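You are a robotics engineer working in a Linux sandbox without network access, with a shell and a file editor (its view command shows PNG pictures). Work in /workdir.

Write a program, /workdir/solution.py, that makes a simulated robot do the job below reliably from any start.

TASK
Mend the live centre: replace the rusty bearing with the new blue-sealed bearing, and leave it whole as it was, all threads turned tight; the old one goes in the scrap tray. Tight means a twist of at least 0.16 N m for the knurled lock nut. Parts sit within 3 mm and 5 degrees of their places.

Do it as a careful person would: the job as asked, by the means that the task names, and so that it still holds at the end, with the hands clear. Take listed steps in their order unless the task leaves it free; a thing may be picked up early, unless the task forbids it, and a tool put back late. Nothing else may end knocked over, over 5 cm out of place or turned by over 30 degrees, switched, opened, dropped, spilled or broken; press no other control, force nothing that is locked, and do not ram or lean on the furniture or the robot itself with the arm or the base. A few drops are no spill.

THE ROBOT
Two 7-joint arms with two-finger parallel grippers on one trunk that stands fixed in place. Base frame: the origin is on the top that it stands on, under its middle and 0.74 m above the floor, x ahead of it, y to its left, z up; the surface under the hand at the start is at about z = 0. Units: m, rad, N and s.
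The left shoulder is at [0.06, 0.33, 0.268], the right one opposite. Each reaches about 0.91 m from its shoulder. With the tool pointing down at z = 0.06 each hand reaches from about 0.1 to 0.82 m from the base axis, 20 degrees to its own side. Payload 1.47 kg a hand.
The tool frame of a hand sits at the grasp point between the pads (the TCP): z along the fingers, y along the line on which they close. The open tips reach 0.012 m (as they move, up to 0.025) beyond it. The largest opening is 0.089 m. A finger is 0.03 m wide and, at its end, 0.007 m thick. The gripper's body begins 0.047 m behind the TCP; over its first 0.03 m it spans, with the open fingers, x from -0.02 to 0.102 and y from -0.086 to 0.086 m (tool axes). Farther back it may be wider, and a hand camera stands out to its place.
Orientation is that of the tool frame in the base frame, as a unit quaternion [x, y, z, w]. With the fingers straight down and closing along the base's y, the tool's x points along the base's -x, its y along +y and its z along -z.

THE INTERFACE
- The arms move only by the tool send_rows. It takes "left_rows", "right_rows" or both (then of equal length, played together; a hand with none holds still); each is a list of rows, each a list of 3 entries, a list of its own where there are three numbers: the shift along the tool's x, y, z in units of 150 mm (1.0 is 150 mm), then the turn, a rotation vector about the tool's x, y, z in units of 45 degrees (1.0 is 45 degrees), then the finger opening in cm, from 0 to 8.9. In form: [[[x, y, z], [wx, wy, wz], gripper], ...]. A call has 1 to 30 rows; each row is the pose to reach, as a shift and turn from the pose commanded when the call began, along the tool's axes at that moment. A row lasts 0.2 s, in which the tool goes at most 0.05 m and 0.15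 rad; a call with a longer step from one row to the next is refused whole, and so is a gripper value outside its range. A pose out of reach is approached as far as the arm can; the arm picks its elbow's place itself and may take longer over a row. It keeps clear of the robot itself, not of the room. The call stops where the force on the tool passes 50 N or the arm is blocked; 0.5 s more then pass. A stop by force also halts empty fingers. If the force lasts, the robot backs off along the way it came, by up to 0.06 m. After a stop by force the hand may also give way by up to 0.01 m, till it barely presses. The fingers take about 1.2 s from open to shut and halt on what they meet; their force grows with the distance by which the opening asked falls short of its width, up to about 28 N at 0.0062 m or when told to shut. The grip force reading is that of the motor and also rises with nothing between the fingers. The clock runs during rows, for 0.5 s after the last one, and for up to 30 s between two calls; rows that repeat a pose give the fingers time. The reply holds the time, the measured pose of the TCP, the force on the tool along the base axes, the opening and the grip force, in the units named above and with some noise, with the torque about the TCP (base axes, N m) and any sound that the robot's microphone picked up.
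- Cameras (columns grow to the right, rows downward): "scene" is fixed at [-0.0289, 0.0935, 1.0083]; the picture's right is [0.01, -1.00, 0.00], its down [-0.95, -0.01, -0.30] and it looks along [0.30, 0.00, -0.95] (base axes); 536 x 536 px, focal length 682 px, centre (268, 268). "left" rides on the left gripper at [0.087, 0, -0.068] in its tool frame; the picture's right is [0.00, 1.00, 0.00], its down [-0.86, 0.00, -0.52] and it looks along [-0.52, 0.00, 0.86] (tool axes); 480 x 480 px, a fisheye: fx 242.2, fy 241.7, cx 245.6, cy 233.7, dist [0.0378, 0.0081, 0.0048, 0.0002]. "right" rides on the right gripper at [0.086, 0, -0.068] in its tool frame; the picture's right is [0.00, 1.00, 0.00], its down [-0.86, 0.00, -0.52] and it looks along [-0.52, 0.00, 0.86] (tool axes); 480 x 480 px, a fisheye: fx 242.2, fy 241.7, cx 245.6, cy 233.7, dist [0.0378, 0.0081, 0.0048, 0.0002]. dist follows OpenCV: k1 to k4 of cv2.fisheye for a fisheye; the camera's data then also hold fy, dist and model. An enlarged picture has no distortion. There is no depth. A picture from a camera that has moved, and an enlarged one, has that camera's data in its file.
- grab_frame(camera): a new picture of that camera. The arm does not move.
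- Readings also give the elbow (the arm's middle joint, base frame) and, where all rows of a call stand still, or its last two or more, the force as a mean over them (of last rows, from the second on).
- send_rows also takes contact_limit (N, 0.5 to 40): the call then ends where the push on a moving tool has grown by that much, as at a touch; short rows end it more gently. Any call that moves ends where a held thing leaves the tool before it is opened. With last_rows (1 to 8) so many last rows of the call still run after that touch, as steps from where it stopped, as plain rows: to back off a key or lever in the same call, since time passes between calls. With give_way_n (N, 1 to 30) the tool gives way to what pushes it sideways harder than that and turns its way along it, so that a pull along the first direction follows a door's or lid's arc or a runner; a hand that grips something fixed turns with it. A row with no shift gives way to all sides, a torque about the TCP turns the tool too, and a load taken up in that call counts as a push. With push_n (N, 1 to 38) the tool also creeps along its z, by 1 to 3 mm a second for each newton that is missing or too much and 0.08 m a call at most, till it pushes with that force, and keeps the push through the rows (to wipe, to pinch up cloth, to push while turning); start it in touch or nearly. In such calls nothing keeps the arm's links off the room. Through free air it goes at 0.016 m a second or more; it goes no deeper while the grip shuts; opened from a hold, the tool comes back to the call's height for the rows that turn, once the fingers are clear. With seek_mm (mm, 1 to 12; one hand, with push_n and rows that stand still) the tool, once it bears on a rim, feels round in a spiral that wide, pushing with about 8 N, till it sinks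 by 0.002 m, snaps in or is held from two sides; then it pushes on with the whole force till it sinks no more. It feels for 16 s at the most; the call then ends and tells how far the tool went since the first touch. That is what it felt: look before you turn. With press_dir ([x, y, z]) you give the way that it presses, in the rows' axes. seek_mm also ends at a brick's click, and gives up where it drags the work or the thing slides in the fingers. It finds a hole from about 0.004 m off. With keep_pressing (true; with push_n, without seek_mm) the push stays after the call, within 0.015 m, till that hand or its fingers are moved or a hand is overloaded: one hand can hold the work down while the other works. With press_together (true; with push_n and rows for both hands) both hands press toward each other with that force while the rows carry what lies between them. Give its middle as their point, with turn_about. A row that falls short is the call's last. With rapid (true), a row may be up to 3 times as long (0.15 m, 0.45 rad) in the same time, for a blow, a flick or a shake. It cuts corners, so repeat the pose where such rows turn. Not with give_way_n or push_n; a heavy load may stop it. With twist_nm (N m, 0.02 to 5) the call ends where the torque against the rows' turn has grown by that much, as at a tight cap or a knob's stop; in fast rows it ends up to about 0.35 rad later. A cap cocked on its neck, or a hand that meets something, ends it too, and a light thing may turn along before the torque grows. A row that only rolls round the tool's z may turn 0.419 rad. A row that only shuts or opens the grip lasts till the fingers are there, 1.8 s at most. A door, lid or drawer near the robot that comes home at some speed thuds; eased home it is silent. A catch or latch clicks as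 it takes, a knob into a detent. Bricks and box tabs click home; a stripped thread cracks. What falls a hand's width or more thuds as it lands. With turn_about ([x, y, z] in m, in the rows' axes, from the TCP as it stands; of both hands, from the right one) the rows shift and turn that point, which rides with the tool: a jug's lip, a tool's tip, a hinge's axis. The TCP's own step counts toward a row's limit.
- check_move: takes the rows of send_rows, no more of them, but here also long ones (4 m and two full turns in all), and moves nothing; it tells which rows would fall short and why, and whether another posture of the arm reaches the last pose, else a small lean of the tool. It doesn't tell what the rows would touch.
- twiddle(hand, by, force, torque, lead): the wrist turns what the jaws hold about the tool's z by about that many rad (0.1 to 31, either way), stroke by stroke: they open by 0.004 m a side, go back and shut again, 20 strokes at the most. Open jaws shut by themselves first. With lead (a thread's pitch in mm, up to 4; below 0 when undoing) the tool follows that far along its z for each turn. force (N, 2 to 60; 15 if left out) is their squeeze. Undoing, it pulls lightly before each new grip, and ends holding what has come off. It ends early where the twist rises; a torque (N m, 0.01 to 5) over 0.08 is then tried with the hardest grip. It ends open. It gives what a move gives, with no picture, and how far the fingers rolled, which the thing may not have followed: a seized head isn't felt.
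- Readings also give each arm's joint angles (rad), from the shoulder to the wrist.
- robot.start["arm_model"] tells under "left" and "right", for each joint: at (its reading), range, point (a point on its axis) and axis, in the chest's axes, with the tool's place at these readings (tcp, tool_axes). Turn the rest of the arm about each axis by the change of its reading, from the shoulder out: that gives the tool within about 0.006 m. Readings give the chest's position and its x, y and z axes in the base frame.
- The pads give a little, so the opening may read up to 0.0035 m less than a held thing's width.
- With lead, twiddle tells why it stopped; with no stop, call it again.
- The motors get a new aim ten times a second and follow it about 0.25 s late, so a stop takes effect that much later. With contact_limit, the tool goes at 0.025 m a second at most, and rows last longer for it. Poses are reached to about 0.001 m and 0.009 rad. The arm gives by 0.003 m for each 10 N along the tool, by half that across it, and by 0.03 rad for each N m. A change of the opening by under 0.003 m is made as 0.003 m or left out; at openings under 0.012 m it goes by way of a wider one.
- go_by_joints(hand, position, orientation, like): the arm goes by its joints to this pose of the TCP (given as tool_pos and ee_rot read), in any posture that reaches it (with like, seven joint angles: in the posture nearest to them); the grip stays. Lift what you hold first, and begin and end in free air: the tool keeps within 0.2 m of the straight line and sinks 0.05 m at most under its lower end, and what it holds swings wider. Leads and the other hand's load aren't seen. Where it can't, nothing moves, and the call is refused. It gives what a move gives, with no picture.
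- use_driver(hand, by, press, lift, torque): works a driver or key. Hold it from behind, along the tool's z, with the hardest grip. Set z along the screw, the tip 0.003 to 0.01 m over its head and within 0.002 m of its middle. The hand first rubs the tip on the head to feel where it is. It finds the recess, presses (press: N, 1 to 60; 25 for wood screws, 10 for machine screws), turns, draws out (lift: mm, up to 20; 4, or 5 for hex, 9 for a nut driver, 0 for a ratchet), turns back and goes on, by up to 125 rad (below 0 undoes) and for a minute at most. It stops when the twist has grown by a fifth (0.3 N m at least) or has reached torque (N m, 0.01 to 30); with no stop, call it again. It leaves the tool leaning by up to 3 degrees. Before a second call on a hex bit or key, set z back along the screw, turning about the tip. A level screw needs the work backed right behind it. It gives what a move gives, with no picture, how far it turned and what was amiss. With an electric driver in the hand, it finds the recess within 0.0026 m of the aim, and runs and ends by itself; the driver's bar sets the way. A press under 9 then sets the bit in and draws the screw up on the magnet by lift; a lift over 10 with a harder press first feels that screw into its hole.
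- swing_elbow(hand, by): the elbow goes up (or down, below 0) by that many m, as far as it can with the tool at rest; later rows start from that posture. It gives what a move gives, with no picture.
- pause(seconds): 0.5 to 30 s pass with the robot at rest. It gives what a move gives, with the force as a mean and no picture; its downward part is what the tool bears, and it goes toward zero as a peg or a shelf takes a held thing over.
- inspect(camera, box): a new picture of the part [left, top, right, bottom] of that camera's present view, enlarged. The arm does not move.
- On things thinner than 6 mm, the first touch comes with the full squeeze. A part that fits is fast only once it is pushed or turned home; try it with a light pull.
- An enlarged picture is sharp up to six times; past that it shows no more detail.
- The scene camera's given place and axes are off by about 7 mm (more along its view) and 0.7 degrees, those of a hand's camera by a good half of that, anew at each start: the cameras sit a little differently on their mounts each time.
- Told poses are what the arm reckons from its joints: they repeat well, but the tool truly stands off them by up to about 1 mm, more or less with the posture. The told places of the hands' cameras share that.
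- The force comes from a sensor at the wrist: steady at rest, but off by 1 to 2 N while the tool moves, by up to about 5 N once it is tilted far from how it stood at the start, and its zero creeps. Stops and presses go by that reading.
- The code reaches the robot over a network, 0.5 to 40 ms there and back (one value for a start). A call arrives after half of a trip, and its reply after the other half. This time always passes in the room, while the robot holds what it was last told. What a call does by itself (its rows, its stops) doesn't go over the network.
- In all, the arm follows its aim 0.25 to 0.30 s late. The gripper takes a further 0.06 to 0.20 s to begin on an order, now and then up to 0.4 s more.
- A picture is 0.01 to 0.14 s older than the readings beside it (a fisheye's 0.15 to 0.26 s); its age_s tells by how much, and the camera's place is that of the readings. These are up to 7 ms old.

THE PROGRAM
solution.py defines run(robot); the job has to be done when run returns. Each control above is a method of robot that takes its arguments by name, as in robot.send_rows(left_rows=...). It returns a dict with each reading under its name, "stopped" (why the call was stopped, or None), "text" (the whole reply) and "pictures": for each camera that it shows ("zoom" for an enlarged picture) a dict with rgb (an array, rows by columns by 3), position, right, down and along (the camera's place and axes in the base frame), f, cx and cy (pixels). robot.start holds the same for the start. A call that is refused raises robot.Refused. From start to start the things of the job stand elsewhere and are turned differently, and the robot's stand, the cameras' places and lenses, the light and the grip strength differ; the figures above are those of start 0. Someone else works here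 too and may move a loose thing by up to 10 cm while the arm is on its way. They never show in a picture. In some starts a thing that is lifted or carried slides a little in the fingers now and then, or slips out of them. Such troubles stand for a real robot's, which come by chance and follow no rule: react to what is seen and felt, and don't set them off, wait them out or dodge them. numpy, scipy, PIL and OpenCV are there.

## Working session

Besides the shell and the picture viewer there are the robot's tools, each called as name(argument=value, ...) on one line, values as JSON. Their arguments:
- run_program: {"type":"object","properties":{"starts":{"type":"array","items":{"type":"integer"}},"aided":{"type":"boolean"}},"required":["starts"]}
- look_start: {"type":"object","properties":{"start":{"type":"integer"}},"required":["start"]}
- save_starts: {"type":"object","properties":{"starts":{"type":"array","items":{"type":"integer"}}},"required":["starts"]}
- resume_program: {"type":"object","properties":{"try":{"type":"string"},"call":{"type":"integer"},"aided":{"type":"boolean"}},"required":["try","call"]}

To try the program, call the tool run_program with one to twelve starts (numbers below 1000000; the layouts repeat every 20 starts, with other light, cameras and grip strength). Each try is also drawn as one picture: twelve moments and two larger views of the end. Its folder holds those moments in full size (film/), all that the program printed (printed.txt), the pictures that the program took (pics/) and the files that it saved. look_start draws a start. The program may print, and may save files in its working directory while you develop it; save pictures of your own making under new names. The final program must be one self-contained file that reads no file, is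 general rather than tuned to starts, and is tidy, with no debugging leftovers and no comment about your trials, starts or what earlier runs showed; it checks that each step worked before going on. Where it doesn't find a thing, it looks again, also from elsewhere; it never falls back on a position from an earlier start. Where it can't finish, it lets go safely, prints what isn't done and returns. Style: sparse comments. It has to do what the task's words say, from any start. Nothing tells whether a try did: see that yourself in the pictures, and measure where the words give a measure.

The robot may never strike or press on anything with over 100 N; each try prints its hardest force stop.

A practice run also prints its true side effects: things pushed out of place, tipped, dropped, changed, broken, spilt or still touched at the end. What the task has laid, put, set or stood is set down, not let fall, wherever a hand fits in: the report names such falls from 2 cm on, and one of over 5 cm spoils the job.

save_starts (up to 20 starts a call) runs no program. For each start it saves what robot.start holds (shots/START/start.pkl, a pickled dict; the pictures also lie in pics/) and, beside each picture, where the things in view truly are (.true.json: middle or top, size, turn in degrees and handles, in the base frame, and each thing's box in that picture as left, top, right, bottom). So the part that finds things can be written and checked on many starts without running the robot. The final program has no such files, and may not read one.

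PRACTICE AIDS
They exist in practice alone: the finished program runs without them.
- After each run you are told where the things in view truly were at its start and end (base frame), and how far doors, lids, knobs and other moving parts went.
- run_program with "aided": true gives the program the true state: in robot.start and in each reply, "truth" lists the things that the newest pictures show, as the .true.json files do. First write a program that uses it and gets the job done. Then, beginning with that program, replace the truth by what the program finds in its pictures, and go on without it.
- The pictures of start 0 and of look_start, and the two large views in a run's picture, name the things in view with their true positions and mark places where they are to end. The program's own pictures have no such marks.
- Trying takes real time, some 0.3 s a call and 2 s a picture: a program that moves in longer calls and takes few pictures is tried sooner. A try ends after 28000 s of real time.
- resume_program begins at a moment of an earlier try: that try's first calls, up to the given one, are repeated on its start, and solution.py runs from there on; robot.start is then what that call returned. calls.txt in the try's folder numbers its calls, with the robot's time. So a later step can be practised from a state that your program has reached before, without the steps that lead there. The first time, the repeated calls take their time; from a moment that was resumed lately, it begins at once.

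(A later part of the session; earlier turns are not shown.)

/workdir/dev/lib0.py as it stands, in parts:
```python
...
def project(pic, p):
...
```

View /workdir/pics/a.png

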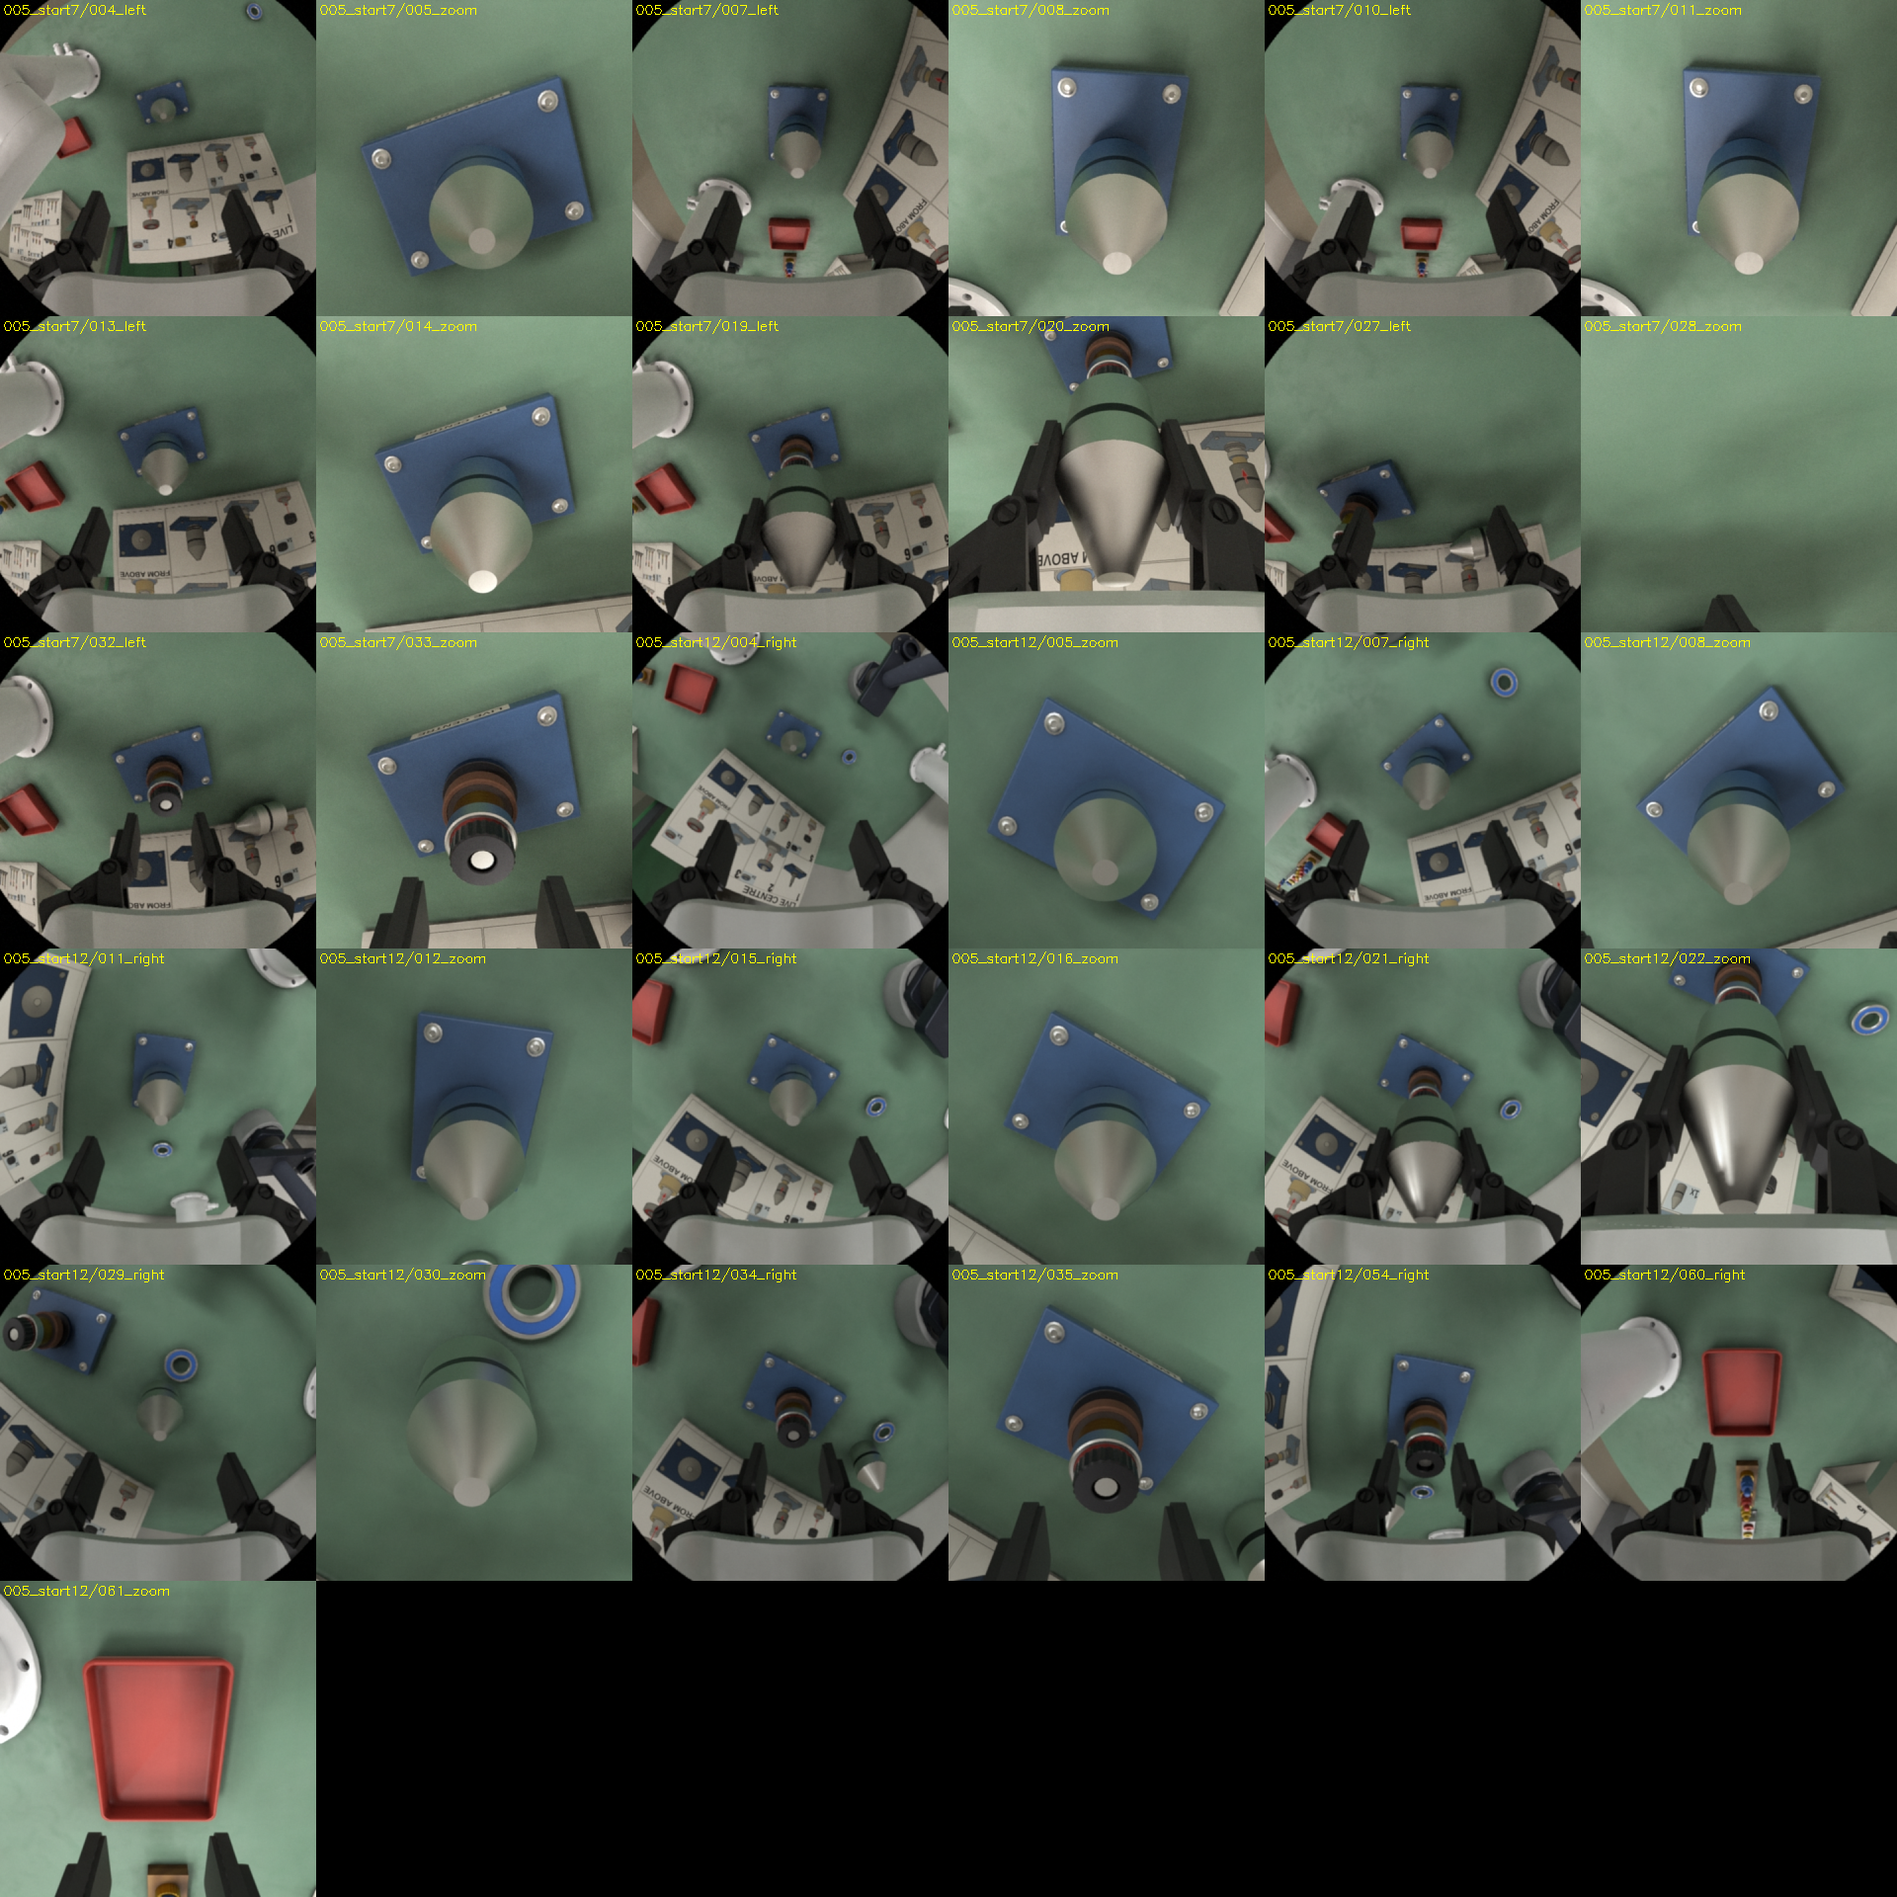

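```bash
cd /workdir; cat > dev/load.py <<'EOF'
import json, cv2, numpy as np
def load(path):
    path = path.replace('.png', '')
    p = json.load(open(path + '.json'))
    p = {k: (np.array(v) if isinstance(v, list) else v) for k, v in p.items()}
    p['rgb'] = cv2.imread(path + '.png')[..., ::-1].copy()
    return p
def truth(i):
    T = {}
    for c in ('scene', 'left', 'right'):
        for t in json.load(open(f'/workdir/shots/{i}/pics/000_{c}.true.json'))['things']: T[t['name']] = t
    return T
EOF
cat > dev/col.py <<'EOF'
import sys; sys.path.insert(0,'dev')
from load import *; from lib0 import project
np.set_printoptions(precision=2, suppress=True, linewidth=160)
def feat(rgb):
    L=np.log(cv2.GaussianBlur(rgb.astype(np.float32),(0,0),0.8)+8)
    f=np.dstack([L[...,0]-L[...,1],L[...,2]-L[...,1],L[...,1]])
    m=(f[...,0]<-0.12)&(f[...,1]<-0.03)&(f[...,2]>3.5)
    t=np.median(f[m],0)
    return f-t,t
def at(p,f,P):
    u=np.round(project(p,np.array(P))).astype(int); n=p['rgb'].shape[0]
    u=u[((u>=0)&(u<n)).all(1)]
    return np.median(f[u[:,1],u[:,0]],0) if len(u) else None
for i in range(20):
    T=truth(i); c=np.array(T['cone head']['centre']); t=np.array(T['scrap tray']['centre'])
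    for cam in ('left','scene'):
        p=load(f'shots/{i}/pics/000_{cam}'); f,tb=feat(p['rgb'])
        print(i,cam,'table',tb,'plate',at(p,f,[[c[0]-0.025,c[1]+y,0.014] for y in (-.03,-0.025,.025,.03)]),'tray',at(p,f,[[t[0],t[1]+y,0.004] for y in (-.03,0,.03)]))
R='runs/004_start3/pics/'
for n,name,pts in [('103_zoom','nut top',[(160,200),(200,290),(310,250)]),('103_zoom','nut side',[(230,115),(290,125)]),('123_zoom','red',[(180,200),(260,150),(330,210)]),('116_zoom','red held',[(160,290),(320,290)]),('123_zoom','steel',[(150,210),(370,210)]),('136_zoom','gold top',[(160,270),(240,160),(315,270)]),('136_zoom','gold side',[(240,140),(200,160)]),('14737_zoom','gold',[(110,200),(120,250)]),('14737_zoom','gold side',[(60,100),(100,130)]),('14741_zoom','rust',[(240,65),(130,170)]),('14741_zoom','rust seal',[(240,88),(155,180)]),('14741_zoom','plate',[(50,100),(400,100)]),('112_zoom','blue seal',[(180,400),(290,400)]),('112_zoom','finger',[(70,300),(420,300)]),('112_zoom','pad',[(140,380),(340,380)])]:
    p=load(R+n); f,tb=feat(p['rgb']); print(name,tb,[f[y,x] for x,y in pts])
EOF
python3 dev/col.py
```

```text
0 left table [-0.15 -0.2   4.61] plate [ 0.06  0.18 -0.21] tray [ 0.91  0.09 -0.45]
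0 scene table [-0.2  -0.19  4.78] plate [ 0.07  0.21 -0.23] tray [ 1.04  0.06 -0.6 ]
1 left table [-0.22 -0.14  4.82] plate [ 0.05  0.16 -0.16] tray None
1 scene table [-0.18 -0.16  4.81] plate [-0.05  0.45 -0.49] tray [ 1.03  0.07 -0.55]
2 left table [-0.19 -0.19  4.78] plate [-0.02  0.39 -0.83] tray [ 0.91  0.09 -0.43]
2 scene table [-0.18 -0.22  4.69] plate [0.21 0.13 0.32] tray [ 1.13  0.02 -0.74]
3 left table [-0.13 -0.21  4.68] plate [ 0.07  0.2  -0.28] tray [ 0.89  0.09 -0.41]
3 scene table [-0.22 -0.17  4.72] plate [-0.05  0.43 -0.35] tray [ 1.04  0.05 -0.54]
4 left table [-0.18 -0.22  4.67] plate [ 0.08  0.25 -0.08] tray [ 0.96  0.04 -0.73]
4 scene table [-0.16 -0.21  4.73] plate [-0.07  0.45 -0.38] tray [ 1.04  0.07 -0.59]
5 left table [-0.19 -0.18  4.55] plate [ 0.12  0.23 -0.04] tray [ 0.88  0.11 -0.4 ]
5 scene table [-0.24 -0.15  4.75] plate [-0.04  0.44 -0.4 ] tray [ 1.02  0.06 -0.58]
6 left table [-0.21 -0.15  4.64] plate [0.15 0.19 0.01] tray [ 0.83  0.11 -0.31]
6 scene table [-0.25 -0.12  4.82] plate [-0.04  0.44 -0.41] tray [ 1.01  0.05 -0.53]
7 left table [-0.18 -0.18  4.66] plate [-0.02  0.41 -0.74] tray [ 0.91  0.1  -0.34]
7 scene table [-0.18 -0.19  4.78] plate [0.21 0.13 0.31] tray [ 1.07  0.04 -0.65]
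8 left table [-0.17 -0.22  4.9 ] plate [ 0.07  0.22 -0.36] tray [ 0.83  0.11 -0.06]
8 scene table [-0.15 -0.2   5.18] plate [-0.03  0.41 -0.66] tray [0.15 0.2  0.39]
9 left table [-0.25 -0.14  4.57] plate [ 0.08  0.24 -0.32] tray [ 0.85  0.1  -0.17]
9 scene table [-0.2  -0.18  4.6 ] plate [ 0.04  0.18 -0.7 ] tray [0.22 0.14 0.37]
10 left table [-0.16 -0.19  4.77] plate [-0.    0.39 -0.79] tray [ 0.91  0.09 -0.38]
10 scene table [-0.17 -0.18  4.76] plate [-0.01  0.39 -0.81] tray [0.19 0.1  0.08]
11 left table [-0.19 -0.15  4.69] plate [ 0.06  0.24 -0.08] tray None
11 scene table [-0.18 -0.18  4.65] plate [ 0.02  0.22 -0.37] tray [ 1.15  0.02 -0.67]
12 left table [-0.17 -0.19  4.63] plate [ 0.    0.26 -0.58] tray [ 0.83  0.11 -0.19]
12 scene table [-0.21 -0.17  4.61] plate [-0.02  0.41 -0.78] tray [0.21 0.12 0.19]
13 left table [-0.17 -0.15  4.79] plate [ 0.05  0.3  -0.11] tray [ 0.87  0.1  -0.38]
13 scene table [-0.19 -0.19  4.75] plate [-0.06  0.45 -0.47] tray [ 1.01  0.04 -0.52]
14 left table [-0.17 -0.2   4.9 ] plate None tray [ 0.74  0.11 -0.23]
14 scene table [-0.16 -0.22  4.67] plate [ 0.01  0.18 -0.53] tray [ 1.16  0.03 -0.65]
15 left table [-0.24 -0.15  4.64] plate [-0.03  0.39 -0.82] tray [ 0.92  0.08 -0.36]
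15 scene table [-0.12 -0.23  4.85] plate [-0.01  0.4  -0.84] tray [ 0.99  0.08 -0.5 ]
16 left table [-0.21 -0.14  4.76] plate [0.15 0.18 0.13] tray [ 0.89  0.09 -0.3 ]
16 scene table [-0.16 -0.18  4.71] plate [-0.06  0.45 -0.48] tray [ 1.05  0.05 -0.59]Traceback (most recent call last):
  File "/workdir/dev/col.py", line 15, in <module>
    T=truth(i); c=np.array(T['cone head']['centre']); t=np.array(T['scrap tray']['centre'])
                                                                 ~^^^^^^^^^^^^^^
KeyError: 'scrap tray'
```

```bash
cd /workdir; ls; ls dev runs; cat solution.py; cat dev/kin1.py; cat dev/lib0.py; cat dev/load.py; cat dev/mont.py
```

```text
dev
pics
runs
shots
solution.py
start0
dev:
col.py
kin0.py
kin1.py
lib0.py
load.py
mont.py
trunk.py
trunk2.py
wall.py

runs:
002_start3
003_start3
004_start3
005_start12
005_start7
import numpy as np, pickle
np.set_printoptions(precision=2, suppress=True, linewidth=160)
UPPER=np.array([0.0525,0,0.293]); FORE=np.array([-0.0775,0,0.3425]); WRIST=np.array([-0.076,0,0.2468])
def rz(t):
    t=np.asarray(t,float); c,s,o=np.cos(t),np.sin(t),np.zeros_like(t)
    return np.stack([c,-s,o,s,c,o,o,o,o+1],-1).reshape(t.shape+(3,3))
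def ry(t):
    t=np.asarray(t,float); c,s,o=np.cos(t),np.sin(t),np.zeros_like(t)
    return np.stack([c,o,s,o,o+1,o,-s,o,c],-1).reshape(t.shape+(3,3))
def unit(v): return v/np.linalg.norm(v,axis=-1,keepdims=True)
def wrap(a): return (a+np.pi)%(2*np.pi)-np.pi
def fk(q,S,sg):
    U=rz(sg*q[...,0])@ry(q[...,1])@rz(sg*q[...,2]); F=U@ry(q[...,3]); G=F@rz(sg*q[...,4])@ry(q[...,5])
    E=S+U@UPPER; W=E+F@FORE; p=W+G@WRIST
    return U,F,G,E,W,p,G@rz(sg*q[...,6]+np.pi)
def ik(p,R,S,sg,n=72):
    q7=np.linspace(-np.pi,np.pi,n,endpoint=False)
    G=R@rz(-np.pi-sg*q7); d=p-G@WRIST-S; D=np.linalg.norm(d,axis=1)
    a,b=np.linalg.norm(UPPER),np.linalg.norm(FORE)
    c=(D*D-a*a-b*b)/(2*a*b); ok=abs(c)<1
    q7,G,d,c=q7[ok],G[ok],unit(d[ok]),c[ok]
    q4=np.arccos(c)+np.arctan2(UPPER[0],UPPER[2])-np.arctan2(FORE[0],FORE[2])
    w=unit(UPPER+ry(q4)@FORE); f=ry(q4)[:,:,2]
    ey=np.array([0,1.,0]); v=np.cross(ey,w)
    fw,fv=(f*w).sum(1),(f*v).sum(1)
    a6=G[:,:,1]; ad=(a6*d).sum(1); e1=a6-ad[:,None]*d; n1=np.linalg.norm(e1,axis=1); e1/=n1[:,None]; e2=np.cross(d,e1)
    cp=-fw*ad/(fv*n1); out=[]
    for s in (1,-1):
        m=cp[:,None]*e1+s*np.sqrt(np.clip(1-cp*cp,0,1))[:,None]*e2
        U=np.stack([d,m,np.cross(d,m)],2)@np.stack([w,v,np.cross(w,v)],1)
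        H=(U@ry(q4)).transpose(0,2,1)@G
        q5=np.arctan2(-H[:,0,1],H[:,1,1]); q6=np.arctan2(-H[:,2,0],H[:,2,2])
        for t in (1,-1):
            q2=t*np.arccos(np.clip(U[:,2,2],-1,1)); q1=np.arctan2(t*U[:,1,2],t*U[:,0,2]); q3=np.arctan2(t*U[:,2,1],-t*U[:,2,0])
            out.append(np.stack([sg*q1,q2,sg*q3,q4,sg*q5,q6,q7],1)[abs(cp)<1])
    return np.concatenate(out)
def down(yaw): return rz(yaw)@np.diag([-1.,1,-1])

def project(pic, p):
    d = np.asarray(p, float) - pic['position']
    x, y, z = d @ pic['right'], d @ pic['down'], d @ pic['along']
    if pic.get('model') == 'fisheye':
        r = np.hypot(x, y); t = np.arctan2(r, z); k = pic['dist']
        td = t * (1 + k[0] * t**2 + k[1] * t**4 + k[2] * t**6 + k[3] * t**8)
        return np.array([pic['cx'] + pic['f'] * td * x / r, pic['cy'] + pic['fy'] * td * y / r]).T
    return np.array([pic['cx'] + pic['f'] * x / z, pic['cy'] + pic.get('fy', pic['f']) * y / z]).T

def txt(r):
    print('   |', ' | '.join(l for l in r['text'].split('\n') if not l.startswith(('left_', 'right_', 'chest', 'clock'))))

def tru(r, *names):
    for t in r.get('truth', []):
        if any(n in t['name'] for n in names): print('     T', t['name'], t.get('centre'), t.get('yaw'), t.get('tilt'), t.get('foot_top_z'))
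from scipy.spatial.transform import Rotation as Rot
import time
LO=np.array([-3.054,-2.02,-3.054,-0.05,-3.054,-1.658,-3.054]); HI=np.array([3.054,2.05,3.054,3.159,3.054,3.1,3.054])
class Budget:
    def __init__(s, robot, n, secs): s.robot, s.n, s.end, s.r = robot, n, time.time() + secs, dict(robot.start)
    def __call__(s, name, **kw):
        s.n -= 1
        if s.n < 0 or time.time() > s.end: raise SystemExit('budget')
        r = getattr(s.robot, name)(**kw)
        s.r.update(r)
        return r
class Arm:
    def __init__(s, call, name):
        s.call, s.name = call, name
        s.S = np.array([0.06, 0.33 if name == 'left' else -0.33, 0.268]); s.sg = -1 if name == 'left' else 1
        s.p, s.R = s.pos, s.rot; s.grip = 8.9
    def get(s, k): return np.array(s.call.r[s.name + '_' + k])
    pos = property(lambda s: s.get('tool_pos'))
    rot = property(lambda s: Rot.from_quat(s.get('ee_rot')).as_matrix())
    q = property(lambda s: s.get('joint angles'))
    def show(s, tag):
        r = s.call.r
        print(tag, 't=%.1f' % r['clock'], r[s.name + '_tool_pos'], 'err', (s.pos - s.p) * 1000, np.degrees(Rot.from_matrix(s.rot @ s.R.T).as_rotvec()), 'q', s.q, 'F', s.get('wrist_force'), 'T', s.get('ft_torque'), 'w', r[s.name + '_grip_width'], r[s.name + '_grasp_force'], r['stopped'])
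    def joints(s, p, R, flip=False):
        Q = ik(np.array(p), R, s.S, s.sg, 144)
        U, F, G, E, W, _, _ = fk(Q, s.S, s.sg)
        m = np.minimum(Q - LO, HI - Q)
        cost = 100 * (m.min(1) < 0.04) + 5 * (np.clip(0.3 - m, 0, None) ** 2).sum(1) * 3 + 3 * U[:, 2, 1] ** 2 + 5 * (E[:, 2] < 0.4) + 0.05 * abs(Q - s.q).sum(1) + 10 * ((Q[:, 5] < 0) != flip)
        q = Q[np.argmin(cost)]
        path = fk(np.linspace(s.q, q, 20), s.S, s.sg)[5]
        print('  like', q, 'cost %.2f' % cost.min(), 'low', path[:, 2].min().round(3), 'dev', np.linalg.norm(path - np.linspace(path[0], path[-1], 20), axis=1).max().round(3))
        t0 = time.time()
        try:
            r = s.call('go_by_joints', hand=s.name, position=[float(v) for v in p], orientation=Rot.from_matrix(R).as_quat().tolist(), like=q.tolist())
            s.p, s.R = np.array(p), R; txt(r)
        except s.call.robot.Refused as e: print('REFUSED', e)
        s.show('joints real %.1f' % (time.time() - t0))
    def rows(s, poses, **kw):
        rows = [[(s.R.T @ (p - s.p) / 0.15).tolist(), (Rot.from_matrix(s.R.T @ R).as_rotvec() / (np.pi / 4)).tolist(), g] for p, R, g in poses]
        r = s.call('send_rows', **{s.name + '_rows': rows}, **kw)
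        p, R, s.grip = poses[-1]
        if r['stopped'] or np.linalg.norm(s.pos - p) > 0.004: s.p, s.R = s.pos, s.rot; txt(r)
        else: s.p, s.R = np.array(p), R
        return r
    def move(s, p, step=0.04, **kw):
        n = min(30, int(np.linalg.norm(p - s.p) / step) + 1)
        return s.rows([(v, s.R, s.grip) for v in np.linspace(s.p, p, n + 1)[1:]], **kw)
    def jaws(s, g): return s.rows([(s.p, s.R, g)])
    def shot(s, p, half):
        pic = s.call('grab_frame', camera=s.name)['pictures'][s.name]
        u, v = project(pic, p); k = half / np.linalg.norm(p - pic['position']) * 242
        s.call('inspect', camera=s.name, box=[int(max(0, u - k)), int(max(0, v - k)), int(min(479, u + k)), int(min(479, v + k))])

def run(robot):
    call = Budget(robot, 110, 600)
    T = {t['name']: t for t in robot.start['truth']}
    c = np.array(T['cone head']['centre']); c[2] = 0
    up = np.array([0, 0, 1.])
    arms = sorted([Arm(call, 'left'), Arm(call, 'right')], key=lambda a: np.linalg.norm(a.S - c))
    a, b = arms
    b.joints([0.36, b.S[1], 0.5], down(0))
    flip = np.linalg.norm((a.S - c)[:2]) < 0.245
    y0 = 0.5 if not flip else -0.3
    a.joints(c + 0.34 * up, down(y0), flip)
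    a.shot(c, 0.09)
    for dy in (-1.2, 1.2, 0):
        a.joints(c + 0.17 * up, down(y0 + dy), flip)
        a.shot(c + 0.03 * up, 0.09)
    a.move(c + 0.083 * up, contact_limit=6); a.show('at cone')
    a.jaws(0); a.show('shut')
    a.move(c + 0.16 * up, step=0.01); a.show('lifted')
    a.shot(a.p + 0.01 * up * -1, 0.06)
    s = c + ([-0.04, 0.16, 0] if flip else [0.03, 0.16, 0])
    a.joints(s + 0.16 * up, down(y0), flip)
    a.move(s + 0.056 * up); a.move(s + 0.045 * up, step=0.001, contact_limit=3); a.show('set')
    a.jaws(8.9); a.move(s + 0.14 * up); a.shot(s + 0.05 * up, 0.06)
    a.joints(c + 0.14 * up, down(y0), flip)
    a.jaws(4.2)
    a.shot(c + 0.04 * up, 0.08)
    a.move(c + 0.104 * up); a.show('at nut')
    a.jaws(0); a.show('shut')
    r = a.rows([(a.p, down(y0 + 0.02 * k), 0) for k in range(1, 6)]); a.show('twist')
    r = a.rows([(a.p, down(y0 + 0.1 + 0.1 * k), 0) for k in range(1, 6)]); a.show('twist')
    for k in range(4):
        y = y0 + 0.6 if k == 0 else y0 + 1.25
        n = int(np.ceil((y - y0 + 1.25) / 0.418))
        a.rows([(a.p, a.R, 4.2)] + [(a.p, down(v), 4.2) for v in np.linspace(y, y0 - 1.25, n + 1)[1:]]); a.show(' back')
        p = c + (0.104 + 0.0007 * k) * up
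        a.rows([(p, a.R, 4.2), (p, a.R, 0)] + [(p, down(v), 0) for v in np.linspace(y0 - 1.25, y0 + 1.25, 7)[1:]] + [(p + 0.003 * up, down(y0 + 1.25), 0)] * 3); a.show(' turn')
        tru(call.r, 'nut')
    a.jaws(4.2)
    tru(call('grab_frame', camera=a.name), 'nut')
    for p in ([0.21, 0.21, 0.03], [0.21, -0.39, 0.03]):
        if np.linalg.norm((a.S - p)[:2]) < 0.3:
            a.move(c + 0.17 * up)
            if not flip: a.joints(c + 0.34 * up, down(y0), False); a.joints(np.array([p[0], p[1], 0.34]), down(1.57 * -a.sg), True)
            a.joints(np.array([p[0], p[1], 0.16]), down(1.57 * -a.sg), True)
            a.shot(np.array(p), 0.1)
            r = call('check_move', **{a.name + '_rows': [[[0, 0, 0.125 / 0.15], [0, 0, 0], 4]]}); print(r['text'], r.keys())
            a.move(np.array([p[0], p[1], 0.04])); a.show('tray')
import numpy as np, pickle
np.set_printoptions(precision=2, suppress=True, linewidth=160)
UPPER=np.array([0.0525,0,0.293]); FORE=np.array([-0.0775,0,0.3425]); WRIST=np.array([-0.076,0,0.2468])
def rz(t):
    t=np.asarray(t,float); c,s,o=np.cos(t),np.sin(t),np.zeros_like(t)
    return np.stack([c,-s,o,s,c,o,o,o,o+1],-1).reshape(t.shape+(3,3))
def ry(t):
    t=np.asarray(t,float); c,s,o=np.cos(t),np.sin(t),np.zeros_like(t)
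    return np.stack([c,o,s,o,o+1,o,-s,o,c],-1).reshape(t.shape+(3,3))
def unit(v): return v/np.linalg.norm(v,axis=-1,keepdims=True)
def wrap(a): return (a+np.pi)%(2*np.pi)-np.pi
def fk(q,S,sg):
    U=rz(sg*q[...,0])@ry(q[...,1])@rz(sg*q[...,2]); F=U@ry(q[...,3]); G=F@rz(sg*q[...,4])@ry(q[...,5])
    E=S+U@UPPER; W=E+F@FORE; p=W+G@WRIST
    return U,F,G,E,W,p,G@rz(sg*q[...,6]+np.pi)
def ik(p,R,S,sg,n=72):
    q7=np.linspace(-np.pi,np.pi,n,endpoint=False)
    G=R@rz(-np.pi-sg*q7); d=p-G@WRIST-S; D=np.linalg.norm(d,axis=1)
    a,b=np.linalg.norm(UPPER),np.linalg.norm(FORE)
    c=(D*D-a*a-b*b)/(2*a*b); ok=abs(c)<1
    q7,G,d,c=q7[ok],G[ok],unit(d[ok]),c[ok]
    q4=np.arccos(c)+np.arctan2(UPPER[0],UPPER[2])-np.arctan2(FORE[0],FORE[2])
    w=unit(UPPER+ry(q4)@FORE); f=ry(q4)[:,:,2]
    ey=np.array([0,1.,0]); v=np.cross(ey,w)
    fw,fv=(f*w).sum(1),(f*v).sum(1)
    a6=G[:,:,1]; ad=(a6*d).sum(1); e1=a6-ad[:,None]*d; n1=np.linalg.norm(e1,axis=1); e1/=n1[:,None]; e2=np.cross(d,e1)
    cp=-fw*ad/(fv*n1); out=[]
    for s in (1,-1):
        m=cp[:,None]*e1+s*np.sqrt(np.clip(1-cp*cp,0,1))[:,None]*e2
        U=np.stack([d,m,np.cross(d,m)],2)@np.stack([w,v,np.cross(w,v)],1)
        H=(U@ry(q4)).transpose(0,2,1)@G
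        q5=np.arctan2(-H[:,0,1],H[:,1,1]); q6=np.arctan2(-H[:,2,0],H[:,2,2])
        for t in (1,-1):
            q2=t*np.arccos(np.clip(U[:,2,2],-1,1)); q1=np.arctan2(t*U[:,1,2],t*U[:,0,2]); q3=np.arctan2(t*U[:,2,1],-t*U[:,2,0])
            out.append(np.stack([sg*q1,q2,sg*q3,q4,sg*q5,q6,q7],1)[abs(cp)<1])
    return np.concatenate(out)
def down(yaw): return rz(yaw)@np.diag([-1.,1,-1])
if __name__=='__main__':
    S=np.array([0.06,0.33,0.268]); sg=-1
    print(fk(np.array([1.991, 0.014, -1.002, 2.642, 0.035, 0.494, -2.185]),S,sg)[3:])
    for r,z in [(0.15,0.027),(0.19,0.027),(0.234,0.06),(0.3,0.027)]:
        p=S+[r,0,0]; p[2]=z
        Q=ik(p,down(0),S,sg,36)
        U,F,G,E,W,pp,R=fk(Q,S,sg)
        print('r',r,'err',abs(pp-p).max(),abs(R-down(0)).max())
        ok=(abs(Q[:,1])<2.0)&(Q[:,3]<3.159)&(Q[:,5]>-1.65)&(Q[:,5]<3.1)&(abs(Q[:,2])<np.pi/2+0.6)&(Q[:,6]<=0)&(E[:,2]>0.3)
        for q,e,w in zip(Q[ok],E[ok],W[ok]): print(q,e-[.06,.33,0],w-[.06,.33,0])
import numpy as np, cv2, pickle
from scipy.spatial.transform import Rotation as Rot

def down(yaw=0.0, tilt=0.0):
    return Rot.from_euler('z', yaw) * Rot.from_quat([0, 1, 0, 0]) * Rot.from_euler('y', tilt)

class Hand:
    def __init__(s, robot, name):
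        s.robot, s.name = robot, name
        s.r = robot.start
        s.grip = 8.9 if s.width > 0.085 else 0
    @property
    def pos(s): return np.array(s.r[s.name + '_tool_pos'])
    @property
    def rot(s): return Rot.from_quat(s.r[s.name + '_ee_rot'])
    @property
    def width(s): return s.r[s.name + '_grip_width']
    @property
    def force(s): return np.array(s.r[s.name + '_wrist_force'])
    def show(s, tag):
        r = s.r
        print(tag, 't=%.1f' % r['clock'], r[s.name + '_tool_pos'], np.round(np.degrees((s.rot * down().inv()).as_rotvec()), 2), 'F', r[s.name + '_wrist_force'], 'T', r[s.name + '_ft_torque'], 'w', s.width, 'g', r[s.name + '_grasp_force'], r['stopped'])
    def rows(s, rows, **kw):
        s.r = s.robot.send_rows(**{s.name + '_rows': rows}, **kw)
        return s.r
    def move(s, pos=None, rot=None, step=0.04, hold=0, grip=None, **kw):
        if grip is not None: s.grip = grip
        pos = s.pos if pos is None else np.array(pos, float)
        rot = s.rot if rot is None else rot
        while True:
            d = s.rot.inv().apply(pos - s.pos)
            w = (s.rot.inv() * rot).as_rotvec()
            n = max(1, int(np.ceil(max(np.linalg.norm(d) / step, np.linalg.norm(w) / 0.14))))
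            m = min(n, 30 - hold)
            rows = [[list(d * k / n / 0.15), list(w * k / n / (np.pi / 4)), s.grip] for k in range(1, m + 1)]
            rows += [rows[-1]] * hold
            r = s.rows(rows, **kw)
            if m == n or r['stopped']: return r
    def jaws(s, g, n=1):
        s.grip = g
        return s.rows([[[0, 0, 0], [0, 0, 0], g]] * n)
    def zoom(s, p, half, cam=None):
        cam = cam or s.name
        f = s.robot.grab_frame(camera=cam)
        u, v = project(f['pictures'][cam], p)
        return s.robot.inspect(camera=cam, box=[int(u - half), int(v - half), int(u + half), int(v + half)])

def project(pic, p):
    d = np.asarray(p, float) - pic['position']
    x, y, z = d @ pic['right'], d @ pic['down'], d @ pic['along']
    if pic.get('model') == 'fisheye':
        r = np.hypot(x, y); t = np.arctan2(r, z); k = pic['dist']
        td = t * (1 + k[0] * t**2 + k[1] * t**4 + k[2] * t**6 + k[3] * t**8)
        return np.array([pic['cx'] + pic['f'] * td * x / r, pic['cy'] + pic['fy'] * td * y / r]).T
    return np.array([pic['cx'] + pic['f'] * x / z, pic['cy'] + pic.get('fy', pic['f']) * y / z]).T

def txt(r):
    print('   |', ' | '.join(l for l in r['text'].split('\n') if not l.startswith(('left_', 'right_', 'chest', 'clock'))))

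def tru(r, *names):
    for t in r.get('truth', []):
        if any(n in t['name'] for n in names): print('     T', t['name'], t.get('centre'), t.get('yaw'), t.get('tilt'), t.get('foot_top_z'))
import json, cv2, numpy as np
def load(path):
    path = path.replace('.png', '')
    p = json.load(open(path + '.json'))
    p = {k: (np.array(v) if isinstance(v, list) else v) for k, v in p.items()}
    p['rgb'] = cv2.imread(path + '.png')[..., ::-1].copy()
    return p
def truth(i):
    T = {}
    for c in ('scene', 'left', 'right'):
        for t in json.load(open(f'/workdir/shots/{i}/pics/000_{c}.true.json'))['things']: T[t['name']] = t
    return T
import sys, cv2, numpy as np
def mont(files, out, cols=3, size=480, label=True):
    ims=[]
    for f in files:
        im=cv2.imread(f) if isinstance(f,str) else f
        s=size/max(im.shape[:2])
        im=cv2.resize(im,None,fx=s,fy=s,interpolation=cv2.INTER_AREA if s<1 else cv2.INTER_CUBIC)
        t=np.zeros((size,size,3),np.uint8); t[:im.shape[0],:im.shape[1]]=im[:size,:size]
        if label and isinstance(f,str): cv2.putText(t,'/'.join(f.split('/')[-3:]).replace('pics/','').replace('.png',''),(3,14),0,0.45,(0,255,255),1)
        ims.append(t)
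    while len(ims)%cols: ims.append(np.zeros_like(ims[0]))
    cv2.imwrite(out,np.vstack([np.hstack(ims[k:k+cols]) for k in range(0,len(ims),cols)]))
if __name__=='__main__':
    mont(sys.argv[4:],sys.argv[1],int(sys.argv[2]),int(sys.argv[3]))
```

```bash
cd /workdir; cat dev/col.py; cat shots/3/pics/000_scene.true.json | head -c 5000; cat shots/3/pics/000_left.json
```

```text
import sys; sys.path.insert(0,'dev')
from load import *; from lib0 import project
np.set_printoptions(precision=2, suppress=True, linewidth=160)
def feat(rgb):
    L=np.log(cv2.GaussianBlur(rgb.astype(np.float32),(0,0),0.8)+8)
    f=np.dstack([L[...,0]-L[...,1],L[...,2]-L[...,1],L[...,1]])
    m=(f[...,0]<-0.12)&(f[...,1]<-0.03)&(f[...,2]>3.5)
    t=np.median(f[m],0)
    return f-t,t
def at(p,f,P):
    u=np.round(project(p,np.array(P))).astype(int); n=p['rgb'].shape[0]
    u=u[((u>=0)&(u<n)).all(1)]
    return np.median(f[u[:,1],u[:,0]],0) if len(u) else None
for i in range(20):
    T=truth(i); c=np.array(T['cone head']['centre']); t=np.array(T['scrap tray']['centre'])
    for cam in ('left','scene'):
        p=load(f'shots/{i}/pics/000_{cam}'); f,tb=feat(p['rgb'])
        print(i,cam,'table',tb,'plate',at(p,f,[[c[0]-0.025,c[1]+y,0.014] for y in (-.03,-0.025,.025,.03)]),'tray',at(p,f,[[t[0],t[1]+y,0.004] for y in (-.03,0,.03)]))
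R='runs/004_start3/pics/'
for n,name,pts in [('103_zoom','nut top',[(160,200),(200,290),(310,250)]),('103_zoom','nut side',[(230,115),(290,125)]),('123_zoom','red',[(180,200),(260,150),(330,210)]),('116_zoom','red held',[(160,290),(320,290)]),('123_zoom','steel',[(150,210),(370,210)]),('136_zoom','gold top',[(160,270),(240,160),(315,270)]),('136_zoom','gold side',[(240,140),(200,160)]),('14737_zoom','gold',[(110,200),(120,250)]),('14737_zoom','gold side',[(60,100),(100,130)]),('14741_zoom','rust',[(240,65),(130,170)]),('14741_zoom','rust seal',[(240,88),(155,180)]),('14741_zoom','plate',[(50,100),(400,100)]),('112_zoom','blue seal',[(180,400),(290,400)]),('112_zoom','finger',[(70,300),(420,300)]),('112_zoom','pad',[(140,380),(340,380)])]:
    p=load(R+n); f,tb=feat(p['rgb']); print(name,tb,[f[y,x] for x,y in pts])
{"time_s": 0.0, "things": [{"name": "blue-sealed bearing", "centre": [0.392, 0.158, 0.006], "size": [0.042, 0.042, 0.012], "yaw": -57.0, "tilt": 0, "foot_top_z": [0.0, 0.012], "box": [214, 220, 240, 246]}, {"name": "cone head", "centre": [0.26, 0.16, 0.076], "size": [0.052, 0.052, 0.089], "yaw": -90.0, "tilt": 0, "foot_top_z": [0.032, 0.121], "box": [199, 274, 237, 321]}, {"name": "centre scrap", "top": [0.26, -0.14, 0.004], "size": [0.124, 0.094], "yaw": -90.0}, {"name": "leaflet", "centre": [0.581, 0.134, 0.133], "size": [0.42, 0.193, 0.265], "yaw": -90.0, "tilt": 0, "foot_top_z": [0.0, 0.265], "box": [98, 0, 387, 189]}, {"name": "scrap tray", "centre": [0.26, -0.14, 0.014], "size": [0.13, 0.1, 0.028], "yaw": -90.0, "tilt": 0, "foot_top_z": [0.0, 0.028], "box": [373, 281, 465, 351]}]}{"position": [0.2532, 0.3131, 0.4373], "right": [0.001, 1.0, -0.0004], "down": [0.8565, -0.0007, 0.5161], "along": [0.5161, -0.0008, -0.8565], "f": 242.2, "cx": 245.6, "cy": 233.7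, "fy": 241.7, "dist": [0.0378, 0.0081, 0.0048, 0.0002], "model": "fisheye", "age_s": 0.2}
```

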